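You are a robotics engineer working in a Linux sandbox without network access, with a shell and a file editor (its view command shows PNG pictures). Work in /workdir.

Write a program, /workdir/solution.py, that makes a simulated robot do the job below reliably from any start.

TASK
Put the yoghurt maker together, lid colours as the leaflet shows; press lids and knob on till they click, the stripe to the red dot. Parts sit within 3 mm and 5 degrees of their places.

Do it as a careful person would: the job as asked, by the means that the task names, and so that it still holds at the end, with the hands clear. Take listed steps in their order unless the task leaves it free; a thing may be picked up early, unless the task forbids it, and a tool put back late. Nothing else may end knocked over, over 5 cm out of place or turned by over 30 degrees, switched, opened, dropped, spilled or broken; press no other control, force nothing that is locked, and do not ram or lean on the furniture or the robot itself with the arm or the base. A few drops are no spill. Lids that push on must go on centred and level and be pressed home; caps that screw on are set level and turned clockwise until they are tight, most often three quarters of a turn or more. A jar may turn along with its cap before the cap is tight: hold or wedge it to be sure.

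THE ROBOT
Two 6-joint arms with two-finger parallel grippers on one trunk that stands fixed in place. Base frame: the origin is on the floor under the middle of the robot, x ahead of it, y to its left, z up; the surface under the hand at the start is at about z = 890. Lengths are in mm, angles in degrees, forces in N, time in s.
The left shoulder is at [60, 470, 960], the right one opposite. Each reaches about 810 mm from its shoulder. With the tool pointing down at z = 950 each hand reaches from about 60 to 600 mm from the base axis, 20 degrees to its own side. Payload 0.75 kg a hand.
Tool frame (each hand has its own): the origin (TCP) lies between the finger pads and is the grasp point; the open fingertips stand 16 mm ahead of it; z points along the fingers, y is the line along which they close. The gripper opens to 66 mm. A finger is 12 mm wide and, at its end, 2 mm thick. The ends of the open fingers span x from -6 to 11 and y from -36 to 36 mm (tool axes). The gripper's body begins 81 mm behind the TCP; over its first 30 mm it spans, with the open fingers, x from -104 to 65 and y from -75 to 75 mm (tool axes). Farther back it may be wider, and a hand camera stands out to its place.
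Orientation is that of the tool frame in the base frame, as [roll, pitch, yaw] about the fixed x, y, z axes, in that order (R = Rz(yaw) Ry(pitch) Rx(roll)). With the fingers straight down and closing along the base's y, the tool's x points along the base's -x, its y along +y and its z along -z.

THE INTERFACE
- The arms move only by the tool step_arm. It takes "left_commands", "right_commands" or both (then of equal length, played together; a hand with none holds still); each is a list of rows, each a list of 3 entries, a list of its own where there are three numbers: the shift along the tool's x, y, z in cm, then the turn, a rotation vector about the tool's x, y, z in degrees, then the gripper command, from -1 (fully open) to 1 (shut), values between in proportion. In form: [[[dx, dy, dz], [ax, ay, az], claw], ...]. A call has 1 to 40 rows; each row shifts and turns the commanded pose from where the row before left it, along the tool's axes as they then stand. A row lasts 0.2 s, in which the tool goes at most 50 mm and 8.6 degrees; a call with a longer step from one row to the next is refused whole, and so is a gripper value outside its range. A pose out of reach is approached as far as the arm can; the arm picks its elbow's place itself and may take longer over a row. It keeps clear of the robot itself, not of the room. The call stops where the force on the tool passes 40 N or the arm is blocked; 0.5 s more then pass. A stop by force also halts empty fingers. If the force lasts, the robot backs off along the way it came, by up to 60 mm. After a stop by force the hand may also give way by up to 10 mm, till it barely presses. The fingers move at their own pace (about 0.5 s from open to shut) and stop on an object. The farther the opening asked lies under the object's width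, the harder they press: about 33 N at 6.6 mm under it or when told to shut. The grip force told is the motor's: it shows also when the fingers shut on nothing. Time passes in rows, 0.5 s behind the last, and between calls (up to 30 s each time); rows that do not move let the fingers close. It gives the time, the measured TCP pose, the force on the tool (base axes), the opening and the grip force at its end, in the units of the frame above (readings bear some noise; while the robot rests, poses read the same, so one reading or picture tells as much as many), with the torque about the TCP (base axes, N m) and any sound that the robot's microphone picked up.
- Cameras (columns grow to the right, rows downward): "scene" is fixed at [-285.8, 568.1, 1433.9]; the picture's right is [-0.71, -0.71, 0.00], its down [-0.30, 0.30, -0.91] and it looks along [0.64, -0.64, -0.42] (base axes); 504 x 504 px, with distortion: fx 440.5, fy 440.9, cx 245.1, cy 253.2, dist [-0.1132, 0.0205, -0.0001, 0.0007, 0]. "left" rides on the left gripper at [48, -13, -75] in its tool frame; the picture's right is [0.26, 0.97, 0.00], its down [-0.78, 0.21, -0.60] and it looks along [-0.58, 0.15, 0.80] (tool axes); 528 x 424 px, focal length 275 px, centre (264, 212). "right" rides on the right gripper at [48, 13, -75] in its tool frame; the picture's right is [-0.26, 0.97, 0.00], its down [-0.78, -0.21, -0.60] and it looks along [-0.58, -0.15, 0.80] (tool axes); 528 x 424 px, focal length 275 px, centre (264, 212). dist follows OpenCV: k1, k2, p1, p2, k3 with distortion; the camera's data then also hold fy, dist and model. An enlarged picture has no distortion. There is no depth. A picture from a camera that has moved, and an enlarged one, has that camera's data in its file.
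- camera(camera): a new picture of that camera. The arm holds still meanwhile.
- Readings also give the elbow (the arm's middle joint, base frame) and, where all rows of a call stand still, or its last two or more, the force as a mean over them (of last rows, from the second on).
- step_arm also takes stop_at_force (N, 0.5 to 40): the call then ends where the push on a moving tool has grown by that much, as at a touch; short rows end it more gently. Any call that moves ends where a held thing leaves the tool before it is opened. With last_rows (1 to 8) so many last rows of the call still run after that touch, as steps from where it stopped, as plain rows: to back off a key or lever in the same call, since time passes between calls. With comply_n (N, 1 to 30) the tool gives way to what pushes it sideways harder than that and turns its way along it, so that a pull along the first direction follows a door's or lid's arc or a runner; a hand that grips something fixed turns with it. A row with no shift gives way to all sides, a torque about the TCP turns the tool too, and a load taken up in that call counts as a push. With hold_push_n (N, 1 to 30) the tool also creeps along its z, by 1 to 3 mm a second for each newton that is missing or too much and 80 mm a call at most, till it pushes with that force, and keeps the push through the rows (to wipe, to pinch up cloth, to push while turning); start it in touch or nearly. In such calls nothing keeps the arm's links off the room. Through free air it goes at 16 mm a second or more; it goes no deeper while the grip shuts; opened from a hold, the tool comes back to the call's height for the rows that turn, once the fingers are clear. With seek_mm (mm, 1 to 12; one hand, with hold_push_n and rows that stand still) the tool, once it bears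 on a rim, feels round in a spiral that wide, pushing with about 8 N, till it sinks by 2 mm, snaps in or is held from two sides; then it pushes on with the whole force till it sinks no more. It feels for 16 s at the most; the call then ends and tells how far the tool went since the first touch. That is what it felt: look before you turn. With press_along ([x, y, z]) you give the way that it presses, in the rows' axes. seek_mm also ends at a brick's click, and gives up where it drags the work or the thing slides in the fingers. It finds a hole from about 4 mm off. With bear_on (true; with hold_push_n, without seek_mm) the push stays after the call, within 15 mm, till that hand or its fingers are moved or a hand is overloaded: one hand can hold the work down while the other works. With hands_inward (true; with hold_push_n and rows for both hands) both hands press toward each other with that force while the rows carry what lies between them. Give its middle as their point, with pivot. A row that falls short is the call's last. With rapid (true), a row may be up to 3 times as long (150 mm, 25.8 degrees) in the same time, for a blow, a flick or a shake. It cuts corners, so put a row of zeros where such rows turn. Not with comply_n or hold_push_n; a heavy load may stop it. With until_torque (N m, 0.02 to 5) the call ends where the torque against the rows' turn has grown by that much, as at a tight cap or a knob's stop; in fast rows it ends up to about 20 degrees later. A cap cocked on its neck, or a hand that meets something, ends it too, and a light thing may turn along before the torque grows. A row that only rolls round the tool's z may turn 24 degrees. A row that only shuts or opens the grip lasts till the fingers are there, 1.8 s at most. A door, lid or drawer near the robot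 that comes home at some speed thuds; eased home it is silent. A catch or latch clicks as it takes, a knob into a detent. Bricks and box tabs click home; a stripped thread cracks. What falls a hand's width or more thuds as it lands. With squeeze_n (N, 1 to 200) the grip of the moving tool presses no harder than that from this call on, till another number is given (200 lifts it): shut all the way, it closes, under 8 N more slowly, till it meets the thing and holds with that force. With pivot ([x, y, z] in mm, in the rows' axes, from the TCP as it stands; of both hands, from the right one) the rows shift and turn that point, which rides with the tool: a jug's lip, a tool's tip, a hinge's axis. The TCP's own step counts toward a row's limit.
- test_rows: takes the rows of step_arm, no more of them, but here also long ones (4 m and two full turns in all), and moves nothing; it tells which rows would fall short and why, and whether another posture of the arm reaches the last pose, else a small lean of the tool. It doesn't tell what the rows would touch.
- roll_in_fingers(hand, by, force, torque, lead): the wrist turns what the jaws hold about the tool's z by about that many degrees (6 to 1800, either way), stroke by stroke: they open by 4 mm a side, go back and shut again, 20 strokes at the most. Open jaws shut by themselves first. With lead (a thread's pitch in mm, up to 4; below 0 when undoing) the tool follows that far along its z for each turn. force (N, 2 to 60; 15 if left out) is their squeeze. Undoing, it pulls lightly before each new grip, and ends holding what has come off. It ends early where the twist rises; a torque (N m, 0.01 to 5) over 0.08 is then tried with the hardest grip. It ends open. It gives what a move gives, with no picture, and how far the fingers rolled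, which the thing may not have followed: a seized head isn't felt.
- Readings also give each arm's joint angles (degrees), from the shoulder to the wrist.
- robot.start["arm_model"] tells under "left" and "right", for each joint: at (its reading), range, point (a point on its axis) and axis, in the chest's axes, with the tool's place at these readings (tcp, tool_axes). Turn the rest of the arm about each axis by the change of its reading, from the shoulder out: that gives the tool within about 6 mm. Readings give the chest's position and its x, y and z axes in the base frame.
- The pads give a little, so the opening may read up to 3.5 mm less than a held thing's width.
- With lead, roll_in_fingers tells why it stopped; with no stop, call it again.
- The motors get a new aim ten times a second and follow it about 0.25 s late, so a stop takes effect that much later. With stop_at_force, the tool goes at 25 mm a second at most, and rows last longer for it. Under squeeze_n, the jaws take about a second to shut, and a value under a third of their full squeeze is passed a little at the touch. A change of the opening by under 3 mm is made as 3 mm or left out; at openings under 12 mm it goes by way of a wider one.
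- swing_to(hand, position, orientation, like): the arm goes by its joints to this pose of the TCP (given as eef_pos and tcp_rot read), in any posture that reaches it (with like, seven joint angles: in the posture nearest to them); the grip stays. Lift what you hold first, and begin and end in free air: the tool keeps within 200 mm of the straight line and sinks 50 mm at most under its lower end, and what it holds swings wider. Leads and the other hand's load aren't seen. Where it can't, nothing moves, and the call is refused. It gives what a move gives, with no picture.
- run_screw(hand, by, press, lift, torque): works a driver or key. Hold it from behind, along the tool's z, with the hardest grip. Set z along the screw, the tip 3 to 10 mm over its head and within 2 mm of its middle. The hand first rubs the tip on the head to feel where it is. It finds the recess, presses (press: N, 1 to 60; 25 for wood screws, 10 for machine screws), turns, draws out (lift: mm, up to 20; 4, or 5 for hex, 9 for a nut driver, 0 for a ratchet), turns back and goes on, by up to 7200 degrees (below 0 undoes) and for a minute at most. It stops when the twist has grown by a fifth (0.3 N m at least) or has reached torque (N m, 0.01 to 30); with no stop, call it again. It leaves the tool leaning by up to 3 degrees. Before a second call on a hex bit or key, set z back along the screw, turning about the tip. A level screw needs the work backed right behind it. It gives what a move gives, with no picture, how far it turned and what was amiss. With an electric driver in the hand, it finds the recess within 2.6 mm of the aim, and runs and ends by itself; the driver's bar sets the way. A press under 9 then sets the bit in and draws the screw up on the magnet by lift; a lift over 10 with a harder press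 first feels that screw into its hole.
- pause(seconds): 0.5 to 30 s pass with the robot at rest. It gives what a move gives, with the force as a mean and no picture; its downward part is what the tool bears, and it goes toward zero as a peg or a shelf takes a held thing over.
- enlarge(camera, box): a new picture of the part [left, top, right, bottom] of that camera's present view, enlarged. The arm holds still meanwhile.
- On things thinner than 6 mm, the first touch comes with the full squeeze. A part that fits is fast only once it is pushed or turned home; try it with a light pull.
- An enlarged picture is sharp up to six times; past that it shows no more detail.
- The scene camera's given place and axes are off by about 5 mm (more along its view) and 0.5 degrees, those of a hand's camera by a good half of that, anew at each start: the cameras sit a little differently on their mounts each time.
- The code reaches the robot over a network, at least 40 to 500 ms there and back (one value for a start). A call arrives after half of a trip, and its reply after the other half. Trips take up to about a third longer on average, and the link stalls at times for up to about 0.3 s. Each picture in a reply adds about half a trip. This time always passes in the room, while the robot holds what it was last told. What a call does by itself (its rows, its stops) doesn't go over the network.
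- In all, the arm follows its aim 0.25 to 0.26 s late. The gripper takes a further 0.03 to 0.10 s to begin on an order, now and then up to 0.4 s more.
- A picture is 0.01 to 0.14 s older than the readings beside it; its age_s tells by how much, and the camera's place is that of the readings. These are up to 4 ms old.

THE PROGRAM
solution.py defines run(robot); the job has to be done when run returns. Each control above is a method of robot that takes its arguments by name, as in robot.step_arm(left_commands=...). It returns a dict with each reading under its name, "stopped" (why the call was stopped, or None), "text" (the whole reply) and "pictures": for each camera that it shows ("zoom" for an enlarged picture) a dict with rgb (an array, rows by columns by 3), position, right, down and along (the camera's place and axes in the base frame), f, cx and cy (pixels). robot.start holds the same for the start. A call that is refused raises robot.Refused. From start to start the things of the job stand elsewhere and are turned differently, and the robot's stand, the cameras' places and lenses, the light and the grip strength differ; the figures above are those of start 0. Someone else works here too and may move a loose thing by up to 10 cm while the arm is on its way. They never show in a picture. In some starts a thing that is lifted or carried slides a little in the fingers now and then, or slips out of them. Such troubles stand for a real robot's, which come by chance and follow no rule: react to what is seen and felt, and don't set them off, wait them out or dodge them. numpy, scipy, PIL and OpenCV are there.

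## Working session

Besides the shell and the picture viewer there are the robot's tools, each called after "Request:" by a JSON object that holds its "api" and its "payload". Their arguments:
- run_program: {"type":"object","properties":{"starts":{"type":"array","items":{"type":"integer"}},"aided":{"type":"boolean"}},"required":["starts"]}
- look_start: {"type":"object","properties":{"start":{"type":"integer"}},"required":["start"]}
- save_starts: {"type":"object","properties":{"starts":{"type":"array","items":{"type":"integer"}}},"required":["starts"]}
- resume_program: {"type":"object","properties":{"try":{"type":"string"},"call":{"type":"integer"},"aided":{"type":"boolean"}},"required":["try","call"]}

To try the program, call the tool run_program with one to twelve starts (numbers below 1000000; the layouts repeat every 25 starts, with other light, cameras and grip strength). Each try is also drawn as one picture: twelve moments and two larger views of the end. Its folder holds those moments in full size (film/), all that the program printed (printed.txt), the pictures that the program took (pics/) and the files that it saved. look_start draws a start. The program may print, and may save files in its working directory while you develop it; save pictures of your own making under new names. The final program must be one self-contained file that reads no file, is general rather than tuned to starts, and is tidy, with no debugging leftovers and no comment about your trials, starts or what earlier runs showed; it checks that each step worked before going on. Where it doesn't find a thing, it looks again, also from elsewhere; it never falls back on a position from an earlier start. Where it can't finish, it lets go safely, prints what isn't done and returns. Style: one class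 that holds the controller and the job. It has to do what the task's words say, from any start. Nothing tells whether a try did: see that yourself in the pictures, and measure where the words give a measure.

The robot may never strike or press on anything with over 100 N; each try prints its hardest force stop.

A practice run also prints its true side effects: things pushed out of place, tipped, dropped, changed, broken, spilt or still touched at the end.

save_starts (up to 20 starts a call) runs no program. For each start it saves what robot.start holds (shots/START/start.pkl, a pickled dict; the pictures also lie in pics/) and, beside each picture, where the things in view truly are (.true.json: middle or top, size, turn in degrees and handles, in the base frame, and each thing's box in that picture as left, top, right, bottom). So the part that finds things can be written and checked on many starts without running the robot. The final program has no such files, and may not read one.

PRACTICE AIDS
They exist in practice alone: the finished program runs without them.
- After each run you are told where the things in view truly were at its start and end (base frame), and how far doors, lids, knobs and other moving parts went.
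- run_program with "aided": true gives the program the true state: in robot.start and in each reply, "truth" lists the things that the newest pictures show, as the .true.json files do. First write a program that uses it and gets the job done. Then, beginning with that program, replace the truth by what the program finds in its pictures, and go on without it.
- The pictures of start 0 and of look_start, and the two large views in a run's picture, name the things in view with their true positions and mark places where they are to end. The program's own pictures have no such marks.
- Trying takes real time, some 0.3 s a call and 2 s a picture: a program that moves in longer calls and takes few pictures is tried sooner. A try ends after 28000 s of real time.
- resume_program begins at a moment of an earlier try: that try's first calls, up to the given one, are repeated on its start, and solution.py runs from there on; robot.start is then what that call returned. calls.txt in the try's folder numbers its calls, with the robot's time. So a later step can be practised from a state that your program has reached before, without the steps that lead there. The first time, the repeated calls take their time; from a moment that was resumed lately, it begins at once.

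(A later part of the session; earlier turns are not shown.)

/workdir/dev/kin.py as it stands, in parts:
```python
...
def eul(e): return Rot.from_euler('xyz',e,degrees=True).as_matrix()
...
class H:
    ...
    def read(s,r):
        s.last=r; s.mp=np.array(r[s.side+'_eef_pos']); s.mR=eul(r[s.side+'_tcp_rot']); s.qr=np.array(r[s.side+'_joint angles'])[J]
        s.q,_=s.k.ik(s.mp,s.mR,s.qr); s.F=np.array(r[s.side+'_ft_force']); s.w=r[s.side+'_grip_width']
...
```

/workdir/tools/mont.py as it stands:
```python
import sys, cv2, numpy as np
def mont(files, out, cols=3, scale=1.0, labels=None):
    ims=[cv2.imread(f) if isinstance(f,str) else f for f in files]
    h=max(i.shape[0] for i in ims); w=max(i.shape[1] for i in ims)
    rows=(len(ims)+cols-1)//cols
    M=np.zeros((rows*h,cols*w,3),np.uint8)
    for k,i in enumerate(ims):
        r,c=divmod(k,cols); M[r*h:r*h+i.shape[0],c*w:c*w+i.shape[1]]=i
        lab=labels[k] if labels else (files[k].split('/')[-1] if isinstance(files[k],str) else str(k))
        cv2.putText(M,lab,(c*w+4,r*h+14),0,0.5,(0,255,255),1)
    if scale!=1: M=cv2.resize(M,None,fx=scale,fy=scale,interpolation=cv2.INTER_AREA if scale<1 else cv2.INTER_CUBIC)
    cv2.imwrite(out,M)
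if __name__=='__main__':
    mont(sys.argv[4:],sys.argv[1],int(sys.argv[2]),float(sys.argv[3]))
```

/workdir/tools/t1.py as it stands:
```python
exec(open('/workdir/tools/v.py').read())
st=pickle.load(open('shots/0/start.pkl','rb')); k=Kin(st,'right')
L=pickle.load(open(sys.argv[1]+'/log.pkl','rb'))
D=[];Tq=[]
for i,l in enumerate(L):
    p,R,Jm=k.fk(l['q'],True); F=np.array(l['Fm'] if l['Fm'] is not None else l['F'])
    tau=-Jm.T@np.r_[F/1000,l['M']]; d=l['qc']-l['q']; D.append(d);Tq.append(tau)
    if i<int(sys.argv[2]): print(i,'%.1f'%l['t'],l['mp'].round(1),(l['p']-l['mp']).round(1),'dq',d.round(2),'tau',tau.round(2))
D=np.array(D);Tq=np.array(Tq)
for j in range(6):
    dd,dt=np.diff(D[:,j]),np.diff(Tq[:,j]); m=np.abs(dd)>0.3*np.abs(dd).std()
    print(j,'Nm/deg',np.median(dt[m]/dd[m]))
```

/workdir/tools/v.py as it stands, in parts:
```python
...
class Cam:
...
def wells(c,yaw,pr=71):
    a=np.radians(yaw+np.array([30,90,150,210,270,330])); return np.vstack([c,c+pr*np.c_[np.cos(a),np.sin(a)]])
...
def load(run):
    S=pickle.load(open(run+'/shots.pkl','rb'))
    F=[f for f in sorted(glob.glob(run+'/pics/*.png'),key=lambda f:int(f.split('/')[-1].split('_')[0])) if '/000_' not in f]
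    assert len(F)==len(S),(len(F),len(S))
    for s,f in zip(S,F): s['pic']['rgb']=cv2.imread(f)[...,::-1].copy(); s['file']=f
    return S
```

```bash
cd /workdir && python3 tools/t1.py runs/014_start0 200 | tail -22; python3 - <<'EOF'
import pickle
S=pickle.load(open('runs/013_start0/shots.pkl','rb'))
for s in S:
    T=s['truth']; T=T['things'] if isinstance(T,dict) else T
    k=[t for t in T if 'knob' in t['name']]
    if k: print(s['tag'],k); break
EOF
cat runs/013_start0/pics/061_right.json; ls runs/008_start0/pics | head -60 | tr '\n' ' '
```

```text
133 232.3 [ 406.3  -82.7 1016.2] [-1.9 -3.8 13.9] dq [-0.22 -2.14  0.96  0.39 -0.66 -0.39] tau [ 0.41  0.32  5.31 -0.18  3.08  0.03]
134 233.6 [ 406.6  -83.7 1016.2] [-0.9 -3.5 14. ] dq [-0.32 -1.92  0.61  0.54 -0.39 -0.24] tau [ 0.49 -0.85  3.15 -0.14  2.23 -0.06]
135 235.4 [ 406.9  -84.1 1014.6] [-1.2 -3.1 10.6] dq [-0.3  -1.67  0.86  0.73 -0.64 -0.36] tau [ 0.07  0.48  4.96 -0.25  2.75  0.03]
136 237.2 [ 406.8  -84.1 1011.5] [-1.1 -3.1  8.7] dq [-0.3  -1.46  0.81  0.7  -0.5  -0.46] tau [ 0.22  1.6   5.71 -0.28  2.91  0.03]
137 239.1 [ 407.2  -83.7 1011.3] [-1.5 -3.5  3.9] dq [-0.29 -1.09  1.01  0.63 -0.46 -0.49] tau [ 0.2   2.67  6.15 -0.3   2.87  0.05]
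138 240.9 [ 407.1  -83.9 1011.1] [-1.4 -3.3 -0.9] dq [-0.23 -0.58  1.01  0.43 -0.39 -0.3 ] tau [ 0.25  3.87  7.2  -0.36  3.21  0.06]
139 242.7 [ 407.3  -83.8 1011. ] [-1.6 -3.4 -5.8] dq [-0.22 -0.13  1.1   0.41 -0.32 -0.3 ] tau [ 0.09  5.14  7.42 -0.43  2.96  0.06]
140 244.5 [ 407.6  -83.5 1010.8] [ -1.9  -3.7 -10.6] dq [-0.23  0.26  1.3   0.49 -0.37 -0.4 ] tau [ 0.17  6.3   7.97 -0.5   2.99 -0.  ]
141 246.3 [ 408.1  -82.9 1010.8] [ -2.4  -4.3 -15.6] dq [-0.26  0.69  1.41  0.53 -0.16 -0.55] tau [ 0.24  8.1   8.99 -0.54  3.16  0.02]
142 248.1 [ 408.6  -82.4 1010.7] [ -2.9  -4.8 -20.5] dq [-0.29  1.05  1.67  0.68 -0.23 -0.88] tau [ 0.41  9.01  9.34 -0.55  3.13  0.02]
143 249.9 [ 408.7  -82.5 1009.9] [ -3.   -4.7 -24.7] dq [-0.21  1.52  1.59  0.34 -0.08 -0.39] tau [ 0.08 10.5  10.22 -0.64  3.29  0.06]
144 251.6 [ 409.   -82.1 1009.6] [ -3.3  -5.1 -29.4] dq [-0.22  1.96  1.66  0.31  0.04 -0.4 ] tau [ 0.25 12.34 11.7  -0.78  3.74  0.01]
145 253.4 [ 409.9  -81.2 1009.7] [ -4.2  -6.  -34.5] dq [-0.22  2.29  1.96  0.32  0.04 -0.45] tau [ 0.16 13.2  11.29 -0.73  3.3   0.06]
146 255.2 [ 410.7  -80.5 1009.3] [ -5.   -6.7 -39.1] dq [-0.21  2.63  2.13  0.27  0.14 -0.43] tau [ 0.28 14.88 13.34 -0.85  4.15  0.07]
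147 258.6 [ 405.8  -85.6 1055.5] [-0.1 -1.6 14.7] dq [-0.2  -1.39 -0.26  0.31 -0.1   0.27] tau [-0.4  -3.69 -4.05  0.16 -1.29  0.02]
148 260.5 [ 406.5  -85.9 1056.3] [-0.8 -1.3 13.9] dq [-0.26 -1.37 -0.13  0.77 -0.13 -0.42] tau [-0.37 -3.5  -3.86  0.19 -1.25  0.  ]
0 Nm/deg 1.4927992869928575
1 Nm/deg 2.644283595688564
2 Nm/deg 6.191218128599573
3 Nm/deg 0.08124403233855666
4 Nm/deg -0.9593231641787234
5 Nm/deg -0.01166395084315688
{"position": [383.5, -365.8, 1029.8], "right": [0.3381, -0.9294, -0.148], "down": [-0.9365, -0.3478, 0.0452], "along": [-0.0935, 0.1233, -0.9879], "f": 274.6, "cx": 264.0, "cy": 212.0, "age_s": 0.074}000_left.json 000_left.png 000_right.json 000_right.png 000_scene.json 000_scene.png 006_right.json 006_right.png 007_zoom.json 007_zoom.png 008_zoom.json 008_zoom.png 009_zoom.json 009_zoom.png 011_right.json 011_right.png 012_zoom.json 012_zoom.png 013_zoom.json 013_zoom.png 016_right.json 016_right.png 019_right.json 019_right.png 020_zoom.json 020_zoom.png 021_zoom.json 021_zoom.png 025_right.json 025_right.png 026_zoom.json 026_zoom.png 030_right.json 030_right.png 031_zoom.json 031_zoom.png 033_right.json 033_right.png 034_zoom.json 034_zoom.png 037_right.json 037_right.png 039_right.json 039_right.png 045_right.json 045_right.png 046_zoom.json 046_zoom.png 050_right.json 050_right.png 052_right.json 052_right.png 054_right.json 054_right.png 059_right.json 059_right.png 064_right.json 064_right.png 070_right.json 070_right.png 
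```

```bash
cd /workdir && python3 tools/mont.py view/a.png 4 0.8 $(ls runs/008_start0/pics/*zoom.png runs/007_start0/pics/*zoom.png | head -16); grep -l knob shots/*/pics/*.true.json | head -20; grep -oh '"name": "timer knob[^}]*}' shots/*/pics/*.true.json | head -5
```

```text
shots/7/pics/000_left.true.json
shots/7/pics/000_right.true.json
shots/7/pics/000_scene.true.json
"name": "timer knob", "centre": [447.0, -303.0, 906.0], "size": [34.0, 34.0, 24.0], "yaw": 169.0, "tilt": 0, "foot_top_z": [894.0, 918.0]}
"name": "timer knob", "centre": [447.0, -303.0, 906.0], "size": [34.0, 34.0, 24.0], "yaw": 169.0, "tilt": 0, "foot_top_z": [894.0, 918.0], "box": [266, 161, 294, 190]}
"name": "timer knob", "centre": [447.0, -303.0, 906.0], "size": [34.0, 34.0, 24.0], "yaw": 169.0, "tilt": 0, "foot_top_z": [894.0, 918.0], "box": [296, 240, 307, 251]}
```

View /workdir/view/a.png

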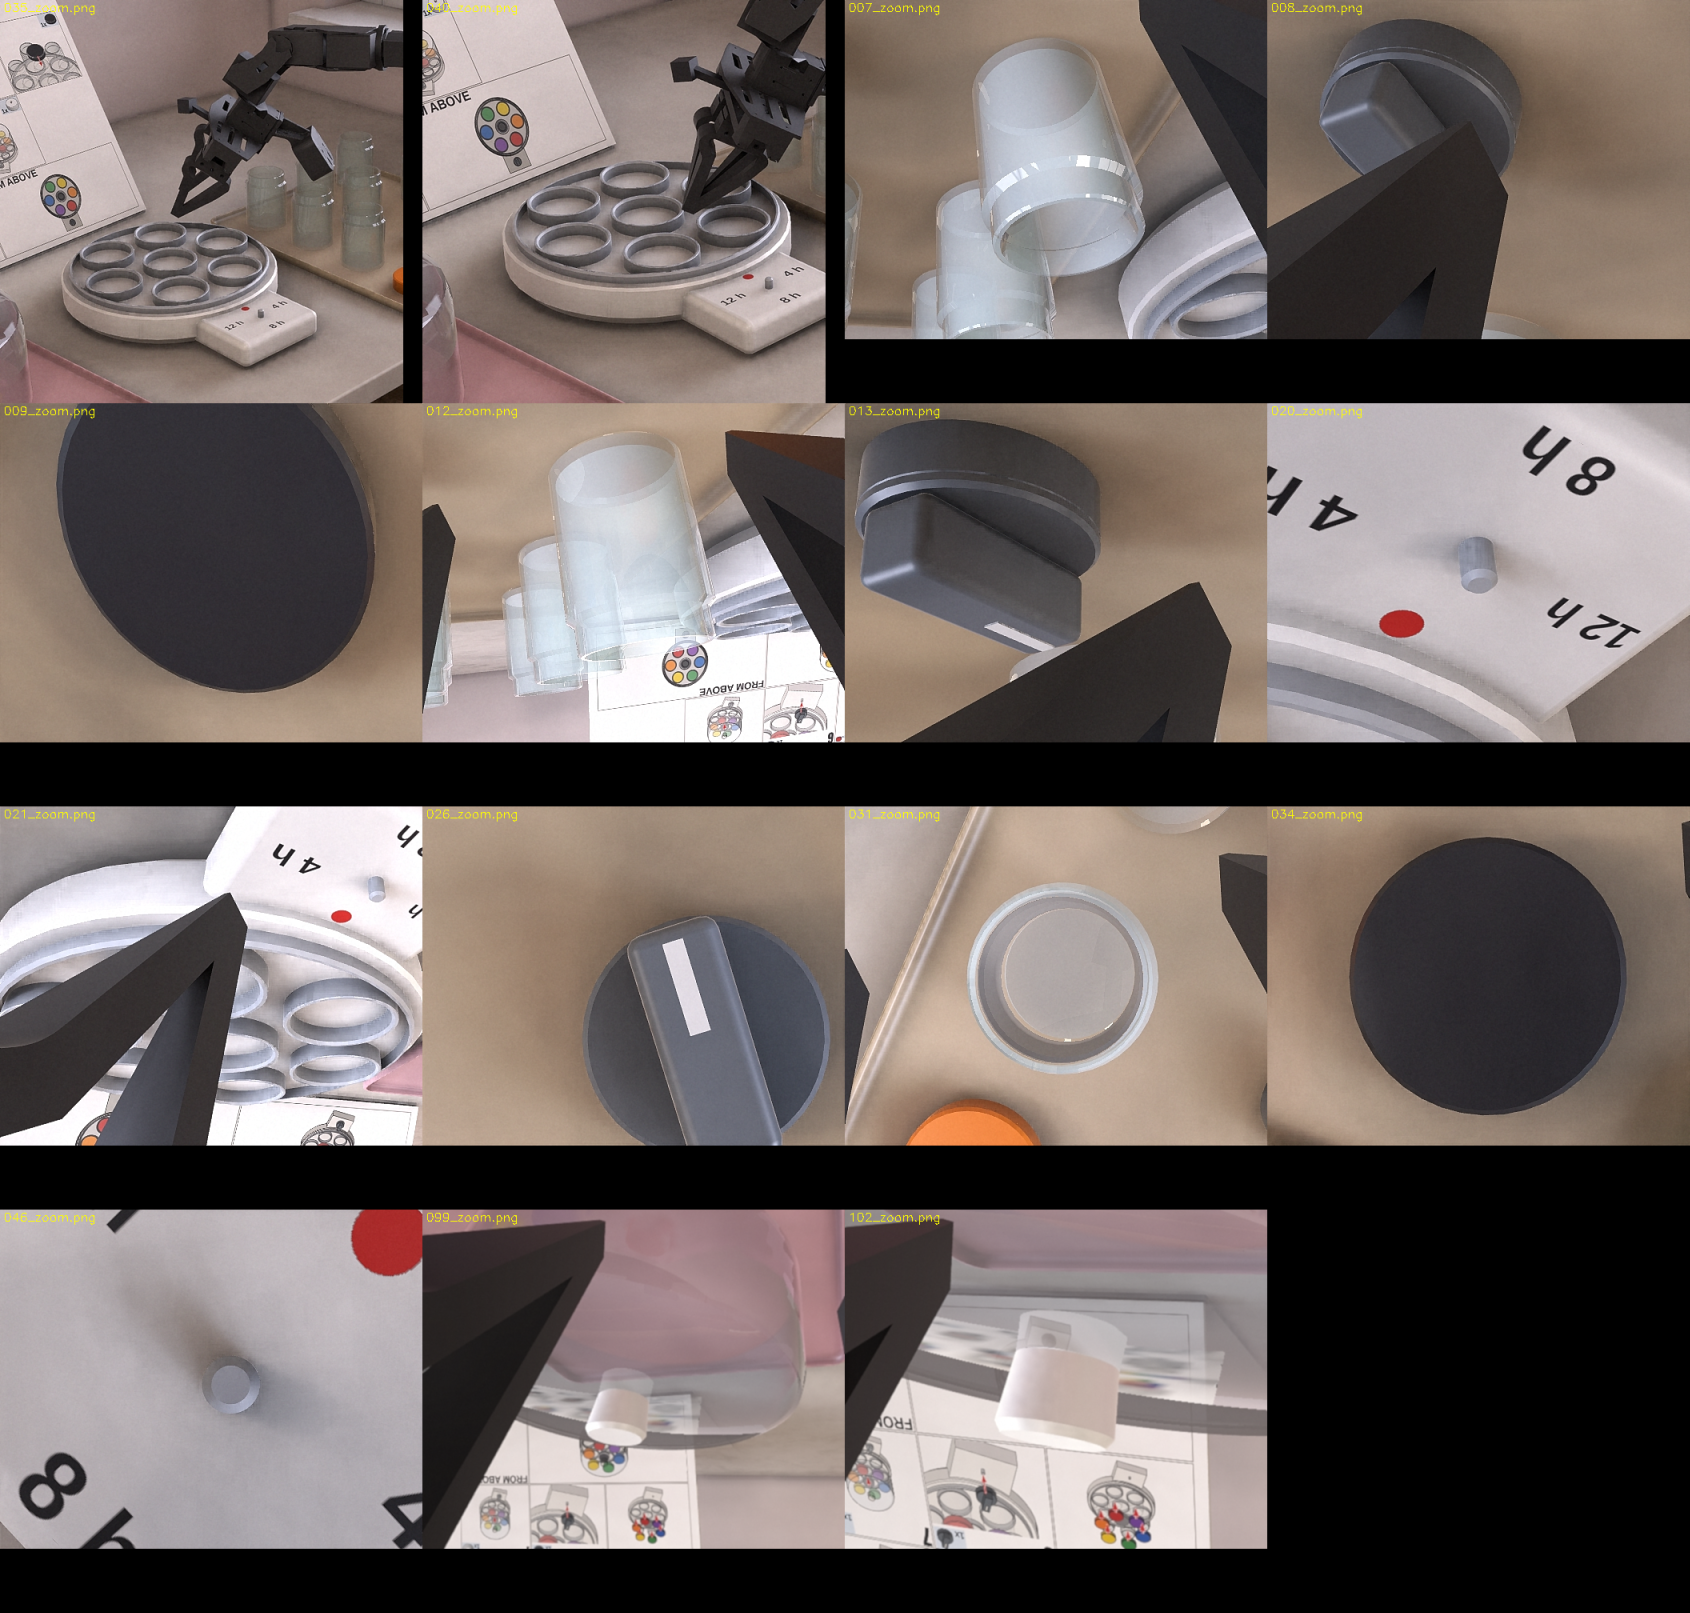

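```bash
cd /workdir && cat > tools/t2.py <<'EOF'
exec(open('/workdir/tools/v.py').read())
S=load('runs/013_start0')+load('runs/014_start0')
by={}
for s in S: by.setdefault(int(round(s['w'])),[]).append(s)
print({k:len(v) for k,v in by.items()})
ims=[]
for w in (66,49,0):
    s=by[w][{66:0,49:3,0:0}[w]]; c=Cam(s['pic'])
    print(w,s['mR'].T@(c.c-s['mp']),(s['mR'].T@c.R).T.round(3))
    im=(255*(c.img/255.)**0.5).astype(np.uint8)[...,::-1].copy(); im=cv2.resize(im,None,fx=2,fy=2,interpolation=cv2.INTER_CUBIC)
    for x in range(0,528,50): cv2.line(im,(2*x,0),(2*x,847),(0,255,255),1); cv2.putText(im,str(x),(2*x,12),0,0.4,(0,0,255),1)
    for y in range(0,424,50): cv2.line(im,(0,2*y),(1055,2*y),(0,255,255),1); cv2.putText(im,str(y),(0,2*y+12),0,0.4,(0,0,255),1)
    ims.append(im)
mont(ims,'view/a.png',2,0.9)
EOF
python3 tools/t2.py
```

```text
{66: 9, 49: 10, 60: 3, 50: 34, 64: 10, 0: 13}
66 [ 49.15862336  11.97063571 -75.09469775] [[-0.254  0.967  0.002]
 [-0.775 -0.203 -0.598]
 [-0.578 -0.154  0.801]]
49 [ 49.03827943  12.22281716 -74.82285675] [[-0.254  0.967  0.001]
 [-0.775 -0.203 -0.598]
 [-0.578 -0.153  0.801]]
0 [ 48.94416886  12.491951   -74.68580518] [[-0.255  0.967  0.001]
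 [-0.775 -0.204 -0.598]
 [-0.578 -0.153  0.802]]
```

View /workdir/view/a.png

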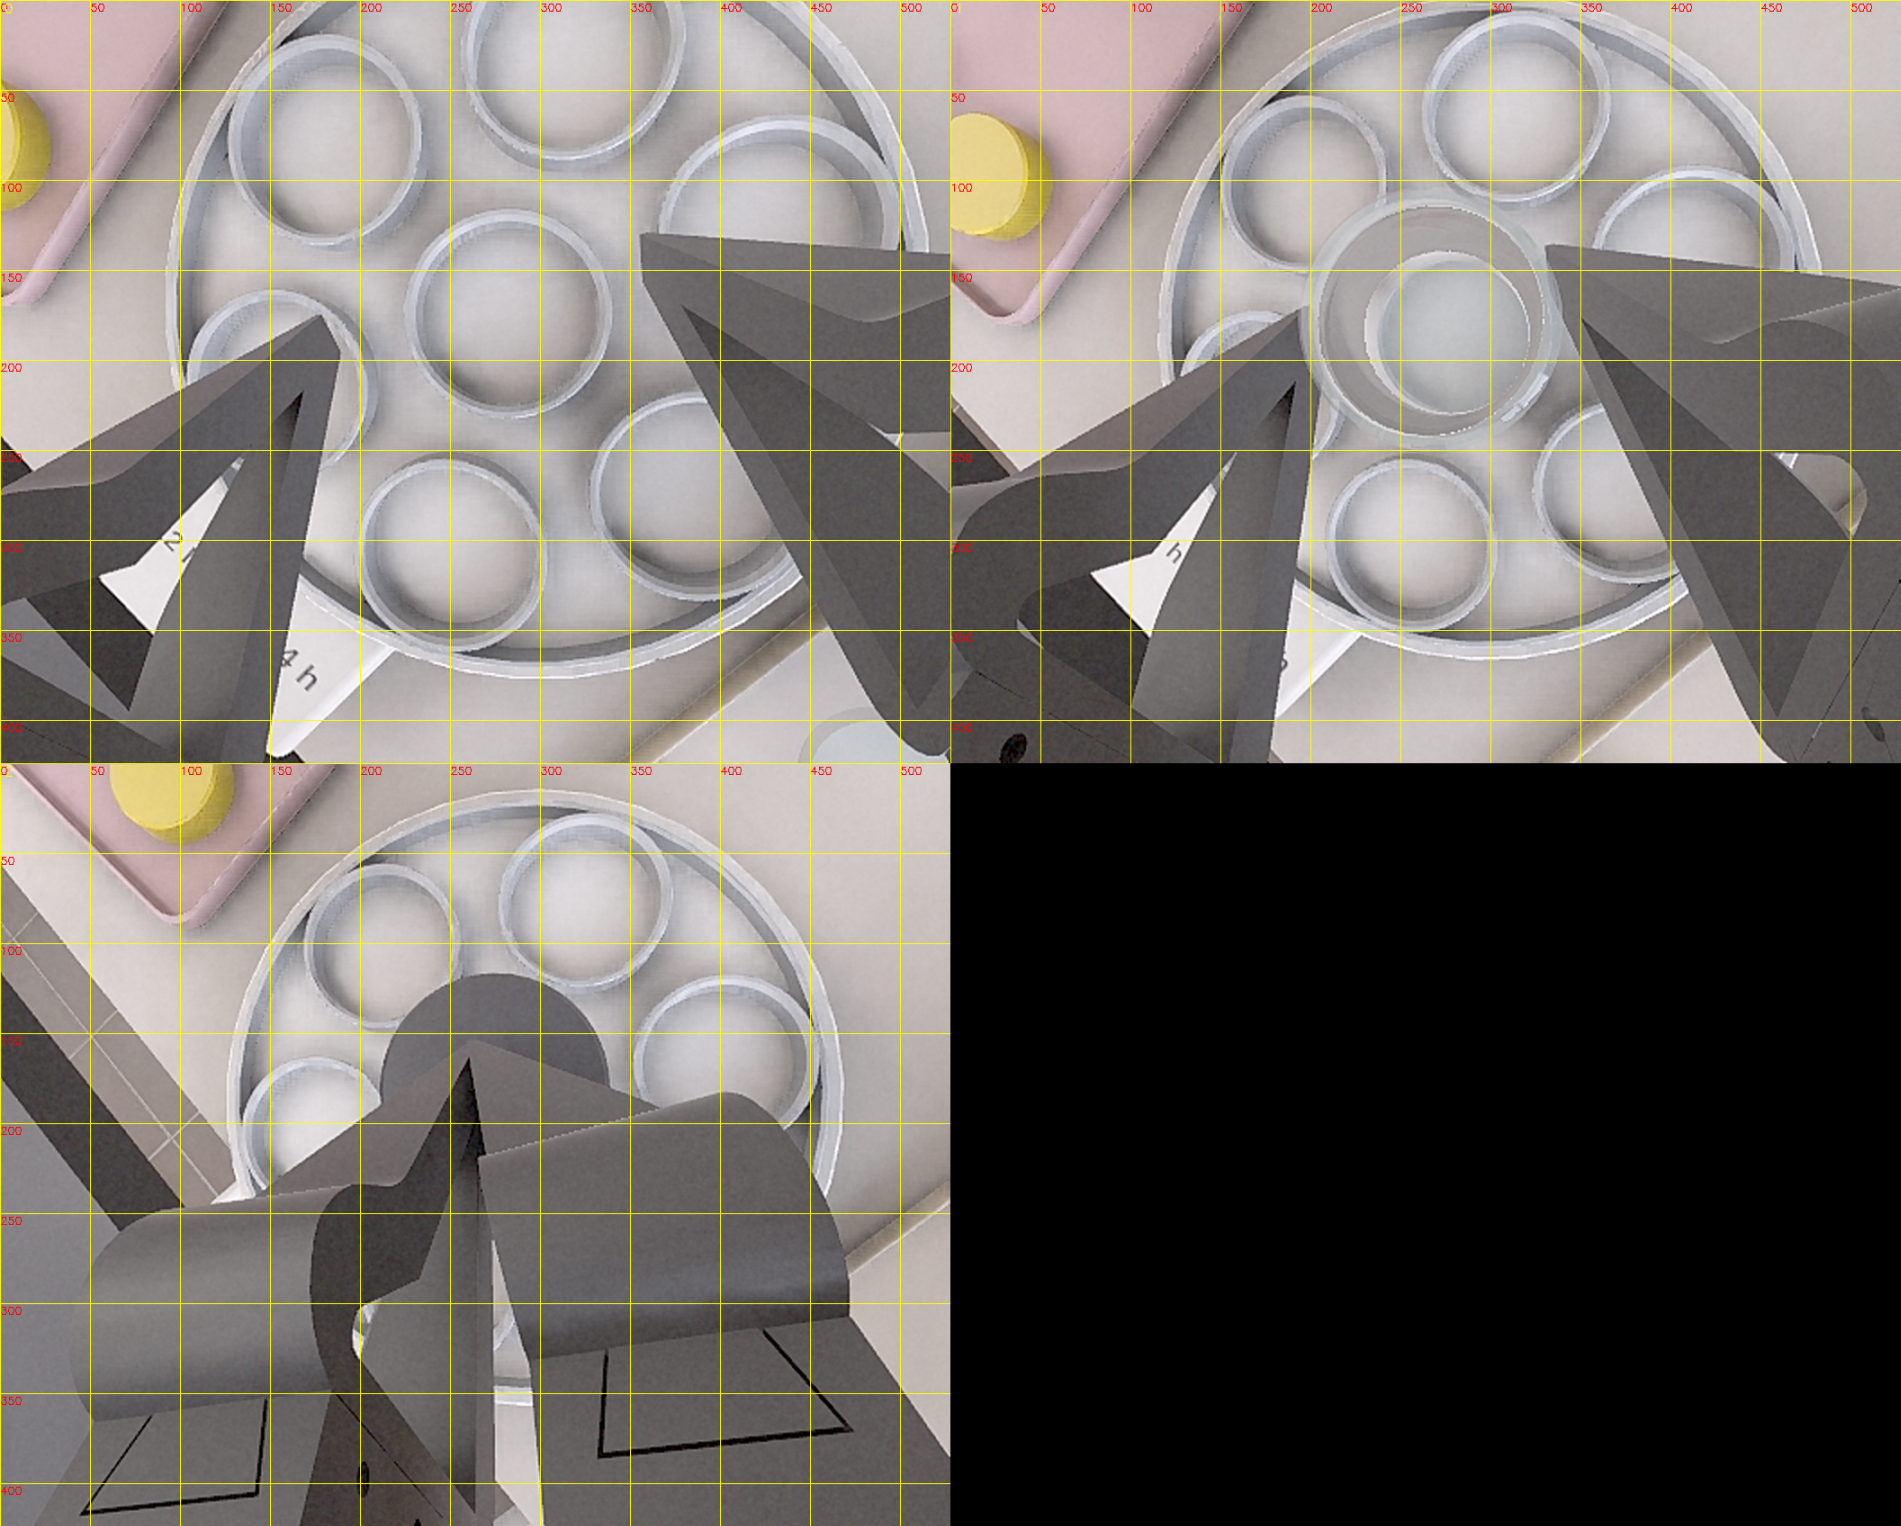

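```bash
cd /workdir && cat > tools/t3.py <<'EOF'
exec(open('/workdir/tools/v.py').read())
A=np.array([[-0.256,0.967,0],[-0.776,-0.205,-0.596],[-0.576,-0.153,0.803]]); u,_,v=np.linalg.svd(A); A=u@v
def px(P,c): v=(np.array(P)-c)@A.T; return np.array([264,212])+274.6*v[...,:2]/v[...,2:]
def res(x,show=False):
    xa,ya,za,xb,zb,xa2,ya2,xb2=x[:8]; c0=np.array([48,13,-75.]); c=c0+x[8:11]; r=[]
    def pts(w,s): return np.array([[xa,s*(w/2+ya),za],[xb,s*w/2,zb],[xa2,s*(w/2+ya2),-40],[xb2,s*w/2,-50]])
    def line(a,b,p): d=b-a; return np.cross(d,np.array(p)-a)/np.linalg.norm(d)
    L,R=px(pts(66,-1),c0),px(pts(66,1),c0)
    r+=list(L[0]-[171.9,177.5])+list(L[1]-[183.5,198.3])+list(R[0]-[355.6,132.3])+list(R[1]-[356.1,158.6])
    L,R=px(pts(66,-1),c),px(pts(66,1),c)
    r+=list(L[0]-[178,175])+list(L[1]-[189,196])+list(R[0]-[356,130])+list(R[1]-[356,156])
    r+=[line(L[0],L[2],[33,254]),line(L[1],L[3],[148,416]),line(R[0],R[2],[528,141]),line(R[1],R[3],[490,400])]
    L,R=px(pts(49,-1),c),px(pts(49,1),c)
    r+=[line(L[0],L[2],[35,262]),line(L[0],L[2],[195,171]),line(L[1],L[3],[180,424]),line(L[1],L[3],[203,250]),line(R[0],R[2],[528,160]),line(R[1],R[3],[450,400])]+list(R[0]-[331,136])
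    L,R=px(pts(0,-1),c),px(pts(0,1),c)
    r+=[line(L[0],L[2],[148,235]),line(R[0],R[2],[366,191])]+list((L[0]+R[0])/2-[262,153])
    return np.array(r)
o=least_squares(res,[8,1,15,-1.5,15,15,20,-15,0,0,0]); print(o.x.round(2),o.fun.round(1))
EOF
python3 tools/t3.py 2>&1 | grep -v Deprec
```

```text
  def line(a,b,p): d=b-a; return np.cross(d,np.array(p)-a)/np.linalg.norm(d)
[ 10.99  -2.25   7.92  -1.74  14.45  20.51  20.77 -11.35   0.32  -3.51  -2.06] [ -3.1   0.5  -0.5   0.3  -5.7   1.2  -1.6   0.4   2.   -1.4   3.8  -1.6   3.7  -0.7   6.9  -1.1  -0.1  -4.5   1.7   1.7   2.2   1.2  -1.4   1.1   3.5 -12.8   1.6  -0.    4.    0.1   3.3  -0.4]
```

```bash
cd /workdir && sed -i 's/xa,ya,za,xb,zb,xa2,ya2,xb2=x\[:8\]/xa,ya,za,xb,zb,xa2,ya2,xb2=x[:8]; yb,yb2=x[11:13]/; s/\[xb,s\*w\/2,zb\]/[xb,s*(w\/2+yb),zb]/; s/\[xb2,s\*w\/2,-50\]/[xb2,s*(w\/2+yb2),-50]/; s/-15,0,0,0\])/-15,0,0,0,0,0])/; s/return np.cross(d,np.array(p)-a)/e=np.array(p)-a; return (d[0]*e[1]-d[1]*e[0])/' tools/t3.py && python3 tools/t3.py
```

```text
[  7.67   0.82  15.45  -2.42  15.48  19.76  23.43 -30.31   0.97  -1.54  -3.5    0.44   9.  ] [-1.  -0.2 -0.2  0.4 -1.3  0.  -1.   0.5  0.2 -0.9  0.9 -1.   0.3  0.2  1.   0.3 -1.   2.7 -1.5  0.9  0.5  0.1 -2.5 -1.7  0.2 -1.3  0.8  0.2 -1.1 -0.1  0.7  0.3]
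```

```bash
mkdir -p /workdir/src && cd /workdir && cat > src/a_head.py <<'EOF'
"""Puts a yoghurt maker together with two soft-jointed arms and their hand cameras.

Lengths are in mm, angles in degrees, forces in N. Each arm works in the robot's base frame as
that arm measures it, after it has calibrated itself on the maker's ring of wells.
"""
import itertools
from types import SimpleNamespace as Record

import cv2
import numpy as np
from scipy.optimize import least_squares, linear_sum_assignment
from scipy.spatial.transform import Rotation

UP = np.array([0.0, 0.0, 1.0])
JOINTS = [0, 1, 3, 4, 5, 6]        # the readings that belong to real joints

# Heights of the work place.
TABLE = 890.0
TRAY = TABLE + 4

# The maker's base. Its x axis points from the panel to the back.
WELL_PITCH, WELL_TOP, WELL_FLOOR = 72.0, TABLE + 46, TABLE + 36
WELL_EDGES = ((25.9, WELL_TOP - 1.6), (28.9, WELL_TOP))
RIM_EDGES = ((102.2, WELL_TOP - 2.2),)
BASE_RADIUS = 114.0
WELLS = np.array([[0.0, 0.0]] + [[WELL_PITCH * np.cos(a), WELL_PITCH * np.sin(a)]
                                 for a in np.radians([30, 90, 150, 210, 270, 330])])

# A finger in the tool frame; y counts outward from its pad.
FINGER = np.array([[7.7, 0.8, 15.5], [-2.4, 0.4, 15.5], [19.8, 23.4, -40], [-30.3, 9, -50],
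                   [25, 4, -46], [25, 34, -46], [25, 36, -62], [-25, 36, -62], [-25, 7, -62]])


def unit(v):
    return v / (np.linalg.norm(v, axis=-1, keepdims=True) + 1e-12)


def turn(rotvec):
    """The matrix of a rotation vector in degrees."""
    return cv2.Rodrigues(np.radians(np.asarray(rotvec, float)))[0]


def turn_of(matrix):
    """The rotation vector, in degrees, of a matrix."""
    return np.degrees(Rotation.from_matrix(matrix).as_rotvec())


def nearest_rotation(matrix):
    u, _, v = np.linalg.svd(matrix)
    return u @ v


def heading(degrees):
    return np.array([np.cos(np.radians(degrees)), np.sin(np.radians(degrees)), 0.0])


def bearing(v):
    return float(np.degrees(np.arctan2(v[1], v[0])))


def wrap(degrees):
    return (degrees + 180.0) % 360.0 - 180.0


def at(xy, z):
    return np.array([xy[0], xy[1], z], float)


def apart(a, b):
    """The distance of two places as seen from above."""
    return float(np.hypot(a[0] - b[0], a[1] - b[1]))


def circle(centre, radius, z, n=60):
    """A level circle as an outline: rows of a point and the tangent there."""
    a = np.linspace(0, 2 * np.pi, n, endpoint=False)
    return np.c_[centre[0] + radius * np.cos(a), centre[1] + radius * np.sin(a), np.full(n, z),
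                 -np.sin(a), np.cos(a), np.zeros(n)]


def segment(a, b, n=12):
    """A straight edge as an outline."""
    a, b = np.asarray(a, float), np.asarray(b, float)
    return np.c_[a + np.linspace(0.08, 0.92, n)[:, None] * (b - a), np.tile(unit(b - a), (n, 1))]


def placed(outline, rotation, shift):
    return np.c_[outline[:, :3] @ rotation.T + shift, outline[:, 3:] @ rotation.T]


def sample(image, pixels):
    """The image's values at fractional pixels; zero outside it."""
    flat = pixels.reshape(-1, 2).astype(np.float32)
    grid = np.vstack([flat, np.zeros((-len(flat) % 256, 2), np.float32)]).reshape(-1, 256, 2)
    values = cv2.remap(image, grid, None, cv2.INTER_LINEAR).reshape((-1,) + image.shape[2:])
    return values[:len(flat)].reshape(pixels.shape[:-1] + image.shape[2:])


def project(view, points):
    v = (np.asarray(points, float) - view.place) @ view.axes
    return view.centre + view.f * v[..., :2] / np.maximum(v[..., 2:], 1.0)


def ray(view, pixels):
    d = (np.asarray(pixels, float) - view.centre) / view.f
    return np.concatenate([d, np.ones(d.shape[:-1] + (1,))], -1) @ view.axes.T


def on_level(view, pixels, z):
    """Where the pixels' rays meet the level z."""
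    d = ray(view, pixels)
    return view.place + d * (z - view.place[2]) / np.minimum(d[..., 2:], -1e-3)


def gradients(rgb, blur=0.8):
    """Gradients of the logarithm of each colour, which exposure and cast do not change."""
    light = cv2.GaussianBlur(np.log(rgb.astype(np.float32) + 12), (0, 0), blur)
    return [cv2.Sobel(light, cv2.CV_32F, *d, ksize=1) / 2 for d in ((1, 0), (0, 1))]


def edge_strength(view, pixels, normals):
    """How clearly, from 0 to 1, an edge with these normals runs through these pixels."""
    gx, gy = sample(view.gradients[0], pixels), sample(view.gradients[1], pixels)
    nx, ny = normals[..., :1], normals[..., 1:]
    across = np.sqrt(((gx * nx + gy * ny) ** 2).mean(-1))
    along = np.sqrt(((gx * ny - gy * nx) ** 2).mean(-1))
    excess = np.maximum(across - along, 0)
    return excess / (excess + 0.03)


def outline_pixels(view, outline):
    pixels = project(view, outline[:, :3])
    tangent = unit(project(view, outline[:, :3] + 0.1 * outline[:, 3:]) - pixels)
    return pixels, np.c_[tangent[:, 1], -tangent[:, 0]]


def fit_outline(view, outline, pivot, spread, reach=6.0, mask=None):
    """Moves an outline rigidly onto the picture's edges.

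    spread holds the expected size of the shift (3 values) and of the turn about the pivot (3
    values); reach is how many pixels away the edges may lie. The result tells the motion, how
    clear the edges are there (score), and which share of the outline is in sight (seen).
    """
    mask = view.clear if mask is None else mask
    stiffness = 1 / np.maximum(np.asarray(spread, float), 1e-4) ** 2
    local = outline - np.r_[pivot, 0, 0, 0]
    motion = np.zeros(6)
    for width in np.geomspace(max(reach, 0.7), 0.7, 18):
        moved = placed(local, turn(motion[3:]), pivot + motion[:3])
        pixels, normals = outline_pixels(view, moved)
        v = (moved[:, :3] - view.place) @ view.axes
        slope = np.c_[normals, -(normals * v[:, :2]).sum(1) / v[:, 2]] * (view.f / v[:, 2:]) @ view.axes.T
        jacobian = np.c_[slope, np.radians(np.cross(moved[:, :3] - pivot - motion[:3], slope))]
        steps = np.linspace(-2.5, 2.5, 21) * width
        probes = pixels[:, None] + steps[:, None] * normals[:, None]
        weights = (edge_strength(view, probes, normals[:, None]) * sample(mask, probes)) ** 3
        weights *= np.exp(-0.5 * (steps / width) ** 2)
        total = weights.sum(1)
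        miss = (weights * steps).sum(1) / (total + 1e-9)
        trust = total / (total + 0.5) / (2 * width) ** 2
        normal = jacobian.T @ (jacobian * trust[:, None]) + np.diag(stiffness)
        motion += np.linalg.solve(normal, 1.5 * jacobian.T @ (trust * miss) - stiffness * motion)
    pixels, normals = outline_pixels(view, placed(local, turn(motion[3:]), pivot + motion[:3]))
    seen = sample(mask, pixels)
    score = (edge_strength(view, pixels, normals) * seen).sum() / (seen.sum() + 1e-6)
    return Record(shift=motion[:3], turn=turn(motion[3:]), pivot=np.asarray(pivot, float),
                  score=float(score), seen=float(seen.mean()), information=normal - np.diag(stiffness))


def carried(fit, points):
    """Where a fit has carried these points."""
    return (np.asarray(points, float) - fit.pivot) @ fit.turn.T + fit.pivot + fit.shift


def level_grid(corner, size, step=1.0):
    x, y = (corner[i] + step * np.arange(int(size[i] / step)) for i in (0, 1))
    return np.stack(np.meshgrid(x, y, indexing='ij'), -1)


def ring_votes(view, grid, z, radii):
    """For each place of a 1 mm grid: the evidence of a level ring there, and the share in sight."""
    pixels = project(view, np.dstack([grid, np.full(grid.shape[:2], z)]))
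    seen = cv2.erode(sample(view.clear, pixels), np.ones((3, 3)))
    along_y, along_x = gradients(sample(cv2.GaussianBlur(view.rgb, (0, 0), 0.6), pixels), 0.6)
    cos2, sin2 = (along_x ** 2 - along_y ** 2).mean(-1), (2 * along_x * along_y).mean(-1)
    scale = seen / (np.hypot(cos2, sin2) + 0.012 ** 2)
    n = int(max(radii)) + 3
    dx, dy = np.mgrid[-n:n + 1, -n:n + 1].astype(np.float32)
    distance = np.hypot(dx, dy) + 1e-6
    ring = sum(np.exp(-0.5 * (distance - r) ** 2) for r in radii)
    ring /= ring.sum()

    def summed(field, kernel):
        return cv2.filter2D(field, -1, kernel, borderType=cv2.BORDER_CONSTANT)

    votes = summed(cos2 * scale, ring * (dx ** 2 - dy ** 2) / distance ** 2)
    return votes + summed(sin2 * scale, ring * 2 * dx * dy / distance ** 2), summed(seen, ring)


def finger_points(width, side):
    return FINGER * [1, side, 1] + [0, side * width / 2, 0]
EOF
cat > tools/off.py <<'EOF'
import sys,glob,pickle,time
sys.path.insert(0,'/workdir/tools')
from mont import mont
exec(open('/workdir/src/a_head.py').read())
exec(open('/workdir/dev/kin.py').read().split('class H')[0])
np.set_printoptions(linewidth=250,suppress=True)
def load(run):
    S=pickle.load(open(run+'/shots.pkl','rb'))
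    F=[f for f in sorted(glob.glob(run+'/pics/*.png'),key=lambda f:int(f.split('/')[-1].split('_')[0])) if '/000_' not in f]
    for s,f in zip(S,F): s['pic']['rgb']=cv2.imread(f)[...,::-1].copy(); s['file']=f; s['truth']=s['truth']['things'] if isinstance(s['truth'],dict) else s['truth']
    return S
def paxes(p): return nearest_rotation(np.array([p['right'],p['down'],p['along']]).T)
def mount_of(st,side):
    p=st['pictures'][side]; R=eul(st[side+'_tcp_rot'])
    return R.T@(np.array(p['position'])-st[side+'_eef_pos']),R.T@paxes(p)
def fmask(view,mc,mR,w,grow):
    tv=Record(place=mc,axes=mR,f=view.f,centre=view.centre)
    m=np.zeros(view.rgb.shape[:2],np.uint8)
    for s in (-1,1): cv2.fillConvexPoly(m,cv2.convexHull(project(tv,finger_points(w,s)).astype(np.int32)),1)
    m[[0,-1]]=m[:,[0,-1]]=0
    m=cv2.dilate(m,np.ones((2*grow+1,)*2)); m[:2]=m[-2:]=1; m[:,:2]=m[:,-2:]=1
    return (1-m).astype(np.float32)
def mkview(p):
    return Record(rgb=p['rgb'],place=np.array(p['position'],float),axes=paxes(p),f=p['f'],centre=np.array([p['cx'],p['cy']])-0.5,gradients=gradients(p['rgb']))
def draw(view,outs,k=2,mask=True):
    im=view.rgb[...,::-1].copy()
    if mask and hasattr(view,'clear'): im[view.clear<0.5]=im[view.clear<0.5]//2+np.array([60,0,0],np.uint8)
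    im=cv2.resize(im,None,fx=k,fy=k,interpolation=cv2.INTER_CUBIC)
    for i,P in enumerate(outs):
        for u in (project(view,np.asarray(P)[:,:3])+0.5)*k-0.5:
            if np.abs(u).max()<1e4: cv2.circle(im,(int(round(u[0])),int(round(u[1]))),1,[(0,0,255),(0,255,0),(255,0,255)][i%3],-1)
    return im
RUNS=sorted(glob.glob('/workdir/runs/009*')+glob.glob('/workdir/runs/010*'))
def start_of(run): return pickle.load(open('/workdir/shots/%s/start.pkl'%run.split('start')[-1],'rb'))
def bc(b):
    a=np.radians(b['yaw']+90); return np.array(b['centre'][:2])+30*np.array([np.cos(a),np.sin(a)])
def finger_outline(w):
    o=[]
    for s in (-1,1):
        A,B,A2,B2=finger_points(w,s)[:4]
        o+=[segment(A,B,14),segment(A,A+0.45*(A2-A),20),segment(B,B+0.6*(B2-B),20)]
    return np.vstack(o)
EOF
cat > tools/t4.py <<'EOF'
exec(open('/workdir/tools/off.py').read())
ims=[]; M={}
for run in RUNS:
    S=load(run); st=start_of(run)
    for side in ('right','left'):
        mc,mR=mount_of(st,side); out=[]
        ss=[s for s in S if s['side']==side]
        pic=dict(ss[0]['pic']); pic['rgb']=np.percentile([s['pic']['rgb'] for s in ss[:6]],75,axis=0).astype(np.uint8)
        for p in [pic]+[s['pic'] for s in ss if s['tag']=='base'][:2]:
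            v=mkview(p); v.place,v.axes=mc,mR; v.clear=np.ones(v.rgb.shape[:2],np.float32)
            o=finger_outline(65.9); f=fit_outline(v,o,mc,[3,3,3,.3,.3,.3],reach=10)
            c=mc-f.turn.T@f.shift
            out.append('%s %s %.2f'%((c-mc).round(1),turn_of(f.turn).round(1),f.score))
            if p is pic:
                M[run,side]=(c,f.turn.T@mR)
                v.clear=fmask(v,c,f.turn.T@mR,65.9,4); ims.append(draw(v,[carried(f,o[:,:3])],1))
        print(run[-7:],side,mc.round(1),*out,sep=' | ')
pickle.dump(M,open('view/mounts.pkl','wb'))
mont(ims[:12],'view/a.png',4,0.85)
EOF
python3 tools/t4.py
```

```text
_start1 | right | [ 48.2  12.  -75.2] | [ 0.2  0.5 -2.2] [-0.1  0.  -0.1] 0.93 | [ 0.3  0.5 -2.2] [-0.1  0.  -0. ] 0.91 | [ 0.2  0.5 -2.1] [-0.1  0.  -0.1] 0.90
_start1 | left | [ 47.7 -13.3 -74.7] | [-0.4  0.2 -4.1] [0.  0.  0.2] 0.91 | [-0.4  0.2 -4.4] [0.  0.1 0.3] 0.85 | [-0.4  0.2 -4.1] [0.  0.  0.2] 0.90
start10 | right | [ 49.4  12.4 -75.5] | [-2.6 -0.8  4.6] [ 0.   0.  -0.2] 0.91 | [-2.5 -0.7  4.7] [-0.   0.  -0.2] 0.89 | [-2.6 -0.7  4.7] [ 0.   0.  -0.2] 0.88
start10 | left | [ 48.8 -13.4 -74.6] | [-4.4  2.8 -1. ] [ 0.2  0.  -0.1] 0.87 | [-4.4  2.9 -1. ] [ 0.2  0.  -0.1] 0.84 | [-4.4  2.9 -1.1] [ 0.2  0.  -0.1] 0.86
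_start5 | right | [ 47.3  13.5 -75.4] | [ 2.7 -4.1 -3. ] [-0.1  0.  -0.2] 0.92 | [ 2.7 -4.1 -2.9] [-0.1  0.  -0.2] 0.91 | [ 2.7 -4.1 -3. ] [-0.1  0.  -0.2] 0.89
_start5 | left | [ 48.3 -11.8 -74.4] | [ 1.3  0.1 -3.4] [ 0.1 -0.  -0. ] 0.86 | [ 1.3  0.1 -3.4] [ 0.1 -0.   0. ] 0.80 | [ 1.3  0.1 -3.4] [ 0.2  0.  -0. ] 0.75
_start8 | right | [ 47.8  13.3 -75. ] | [-2.4 -1.2 -2.3] [-0.   0.  -0.2] 0.91 | [-2.4 -1.1 -2.3] [-0.   0.  -0.2] 0.89 | [-2.4 -1.1 -2.4] [-0.   0.  -0.2] 0.90
_start8 | left | [ 48.3 -12.1 -74.5] | [-1.1 -1.9 -0.5] [ 0.2  0.  -0.1] 0.88 | [-1.1 -1.9 -0.5] [ 0.2 -0.  -0.1] 0.82 | [-1.  -1.9 -0.4] [ 0.2  0.1 -0.1] 0.78
start11 | right | [ 48.9  12.4 -75.1] | [0.9 0.8 0.4] [ 0.1 -0.  -0.3] 0.90 | [0.8 0.8 0.5] [ 0.1 -0.  -0.3] 0.89 | [0.9 0.9 0.3] [ 0.1 -0.  -0.3] 0.89
start11 | left | [ 48.7 -13.1 -74.6] | [-1.2  0.8 -2.8] [0.1 0.  0.1] 0.89 | [-1.1  0.8 -3.1] [ 0.  -0.   0.1] 0.76 | [-1.2  0.9 -2.7] [ 0.2  0.1 -0. ] 0.84
start12 | right | [ 47.3  13.2 -75. ] | [-0.4 -1.2  2.1] [-0.1 -0.  -0.1] 0.93 | [-0.3 -1.3  2.2] [-0.1 -0.  -0.1] 0.90 | [-0.4 -1.2  2.2] [-0.1 -0.  -0.1] 0.90
start12 | left | [ 47.9 -12.1 -74.2] | [ 0.6 -3.3  0.1] [ 0.1  0.  -0. ] 0.90 | [ 0.6 -3.3  0.1] [ 0.1  0.  -0. ] 0.89 | [ 0.6 -3.4  0.1] [0.1 0.1 0. ] 0.84
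start14 | right | [ 47.8  11.9 -75.2] | [-5.9  0.2  2.1] [ 0.   0.1 -0.2] 0.92 | [-5.8  0.2  2.1] [ 0.   0.1 -0.2] 0.91 | [-5.9  0.3  2.2] [-0.   0.1 -0.3] 0.91
start14 | left | [ 47.4 -13.2 -74.7] | [-3.4  3.5  0.5] [0.2 0.1 0.2] 0.90 | [-3.4  3.5  0.6] [0.2 0.1 0.1] 0.79 | [-3.4  3.5  0.5] [0.2 0.1 0.2] 0.86
start16 | right | [ 48.4  13.9 -75.5] | [-3.7 -0.3 -0.4] [ 0.   0.1 -0.3] 0.92 | [-3.7 -0.3 -0.5] [ 0.   0.1 -0.3] 0.90 | [-3.7 -0.3 -0.4] [ 0.   0.1 -0.3] 0.88
start16 | left | [ 49.2 -12.3 -74.9] | [-4.9 -0.3  3.4] [-0.   0.1  0.3] 0.87 | [-4.9 -0.2  3.5] [-0.   0.   0.2] 0.77 | [-4.9 -0.2  3.5] [-0.   0.   0.2] 0.82
start17 | right | [ 47.9  13.7 -75.1] | [ 0.7  2.3 -1.7] [-0.   0.  -0.1] 0.91 | [ 0.6  2.3 -1.6] [-0.   0.  -0.1] 0.91 | [ 0.7  2.3 -1.7] [-0.   0.  -0.1] 0.88
start17 | left | [ 48.1 -12.  -74.6] | [ 1.4  2.3 -1.5] [0.  0.  0.2] 0.90 | [ 1.4  2.3 -1.4] [0.  0.  0.2] 0.87 | [ 1.4  2.3 -1.6] [0.  0.  0.2] 0.89
start18 | right | [ 47.8  13.9 -75.3] | [ 1.2  0.1 -0.7] [-0.  -0.  -0.2] 0.92 | [ 1.2  0.1 -0.7] [-0.  -0.  -0.2] 0.90 | [ 1.2  0.1 -0.9] [-0.  -0.  -0.2] 0.88
start18 | left | [ 48.1 -11.9 -74.9] | [ 0.5 -1.3 -1. ] [ 0.  -0.   0.2] 0.89 | [ 0.5 -1.3 -0.9] [ 0.1 -0.   0.1] 0.80 | [ 0.5 -1.2 -1. ] [ 0.  -0.   0.1] 0.81
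_start2 | right | [ 49.   13.3 -75.2] | [-4.6  2.2  1. ] [-0.1  0.   0.1] 0.90 | [-4.5  2.2  0.8] [-0.1  0.   0.1] 0.89 | [-4.6  2.2  1.1] [-0.1  0.   0.1] 0.86
_start2 | left | [ 49.1 -12.5 -74.5] | [ 0.9  1.3 -1.2] [-0.  -0.   0.2] 0.88 | [ 0.9  1.4 -1.2] [ 0.  -0.1  0.1] 0.83 | [ 0.9  1.3 -1.1] [0.  0.  0.2] 0.82
_start7 | right | [ 47.1  12.5 -75.3] | [ 0.7 -1.2  2.4] [ 0.1 -0.  -0.4] 0.92 | [ 0.7 -1.2  2.5] [ 0.1 -0.  -0.4] 0.91 | [ 0.7 -1.2  2.5] [ 0.1 -0.  -0.4] 0.89
_start7 | left | [ 47.6 -12.5 -74.9] | [ 1.6 -0.3 -4.7] [0.  0.  0.2] 0.87 | [ 1.5 -0.2 -4.7] [ 0.  -0.   0.2] 0.72 | [ 1.6 -0.2 -4.8] [0.  0.  0.1] 0.81
```

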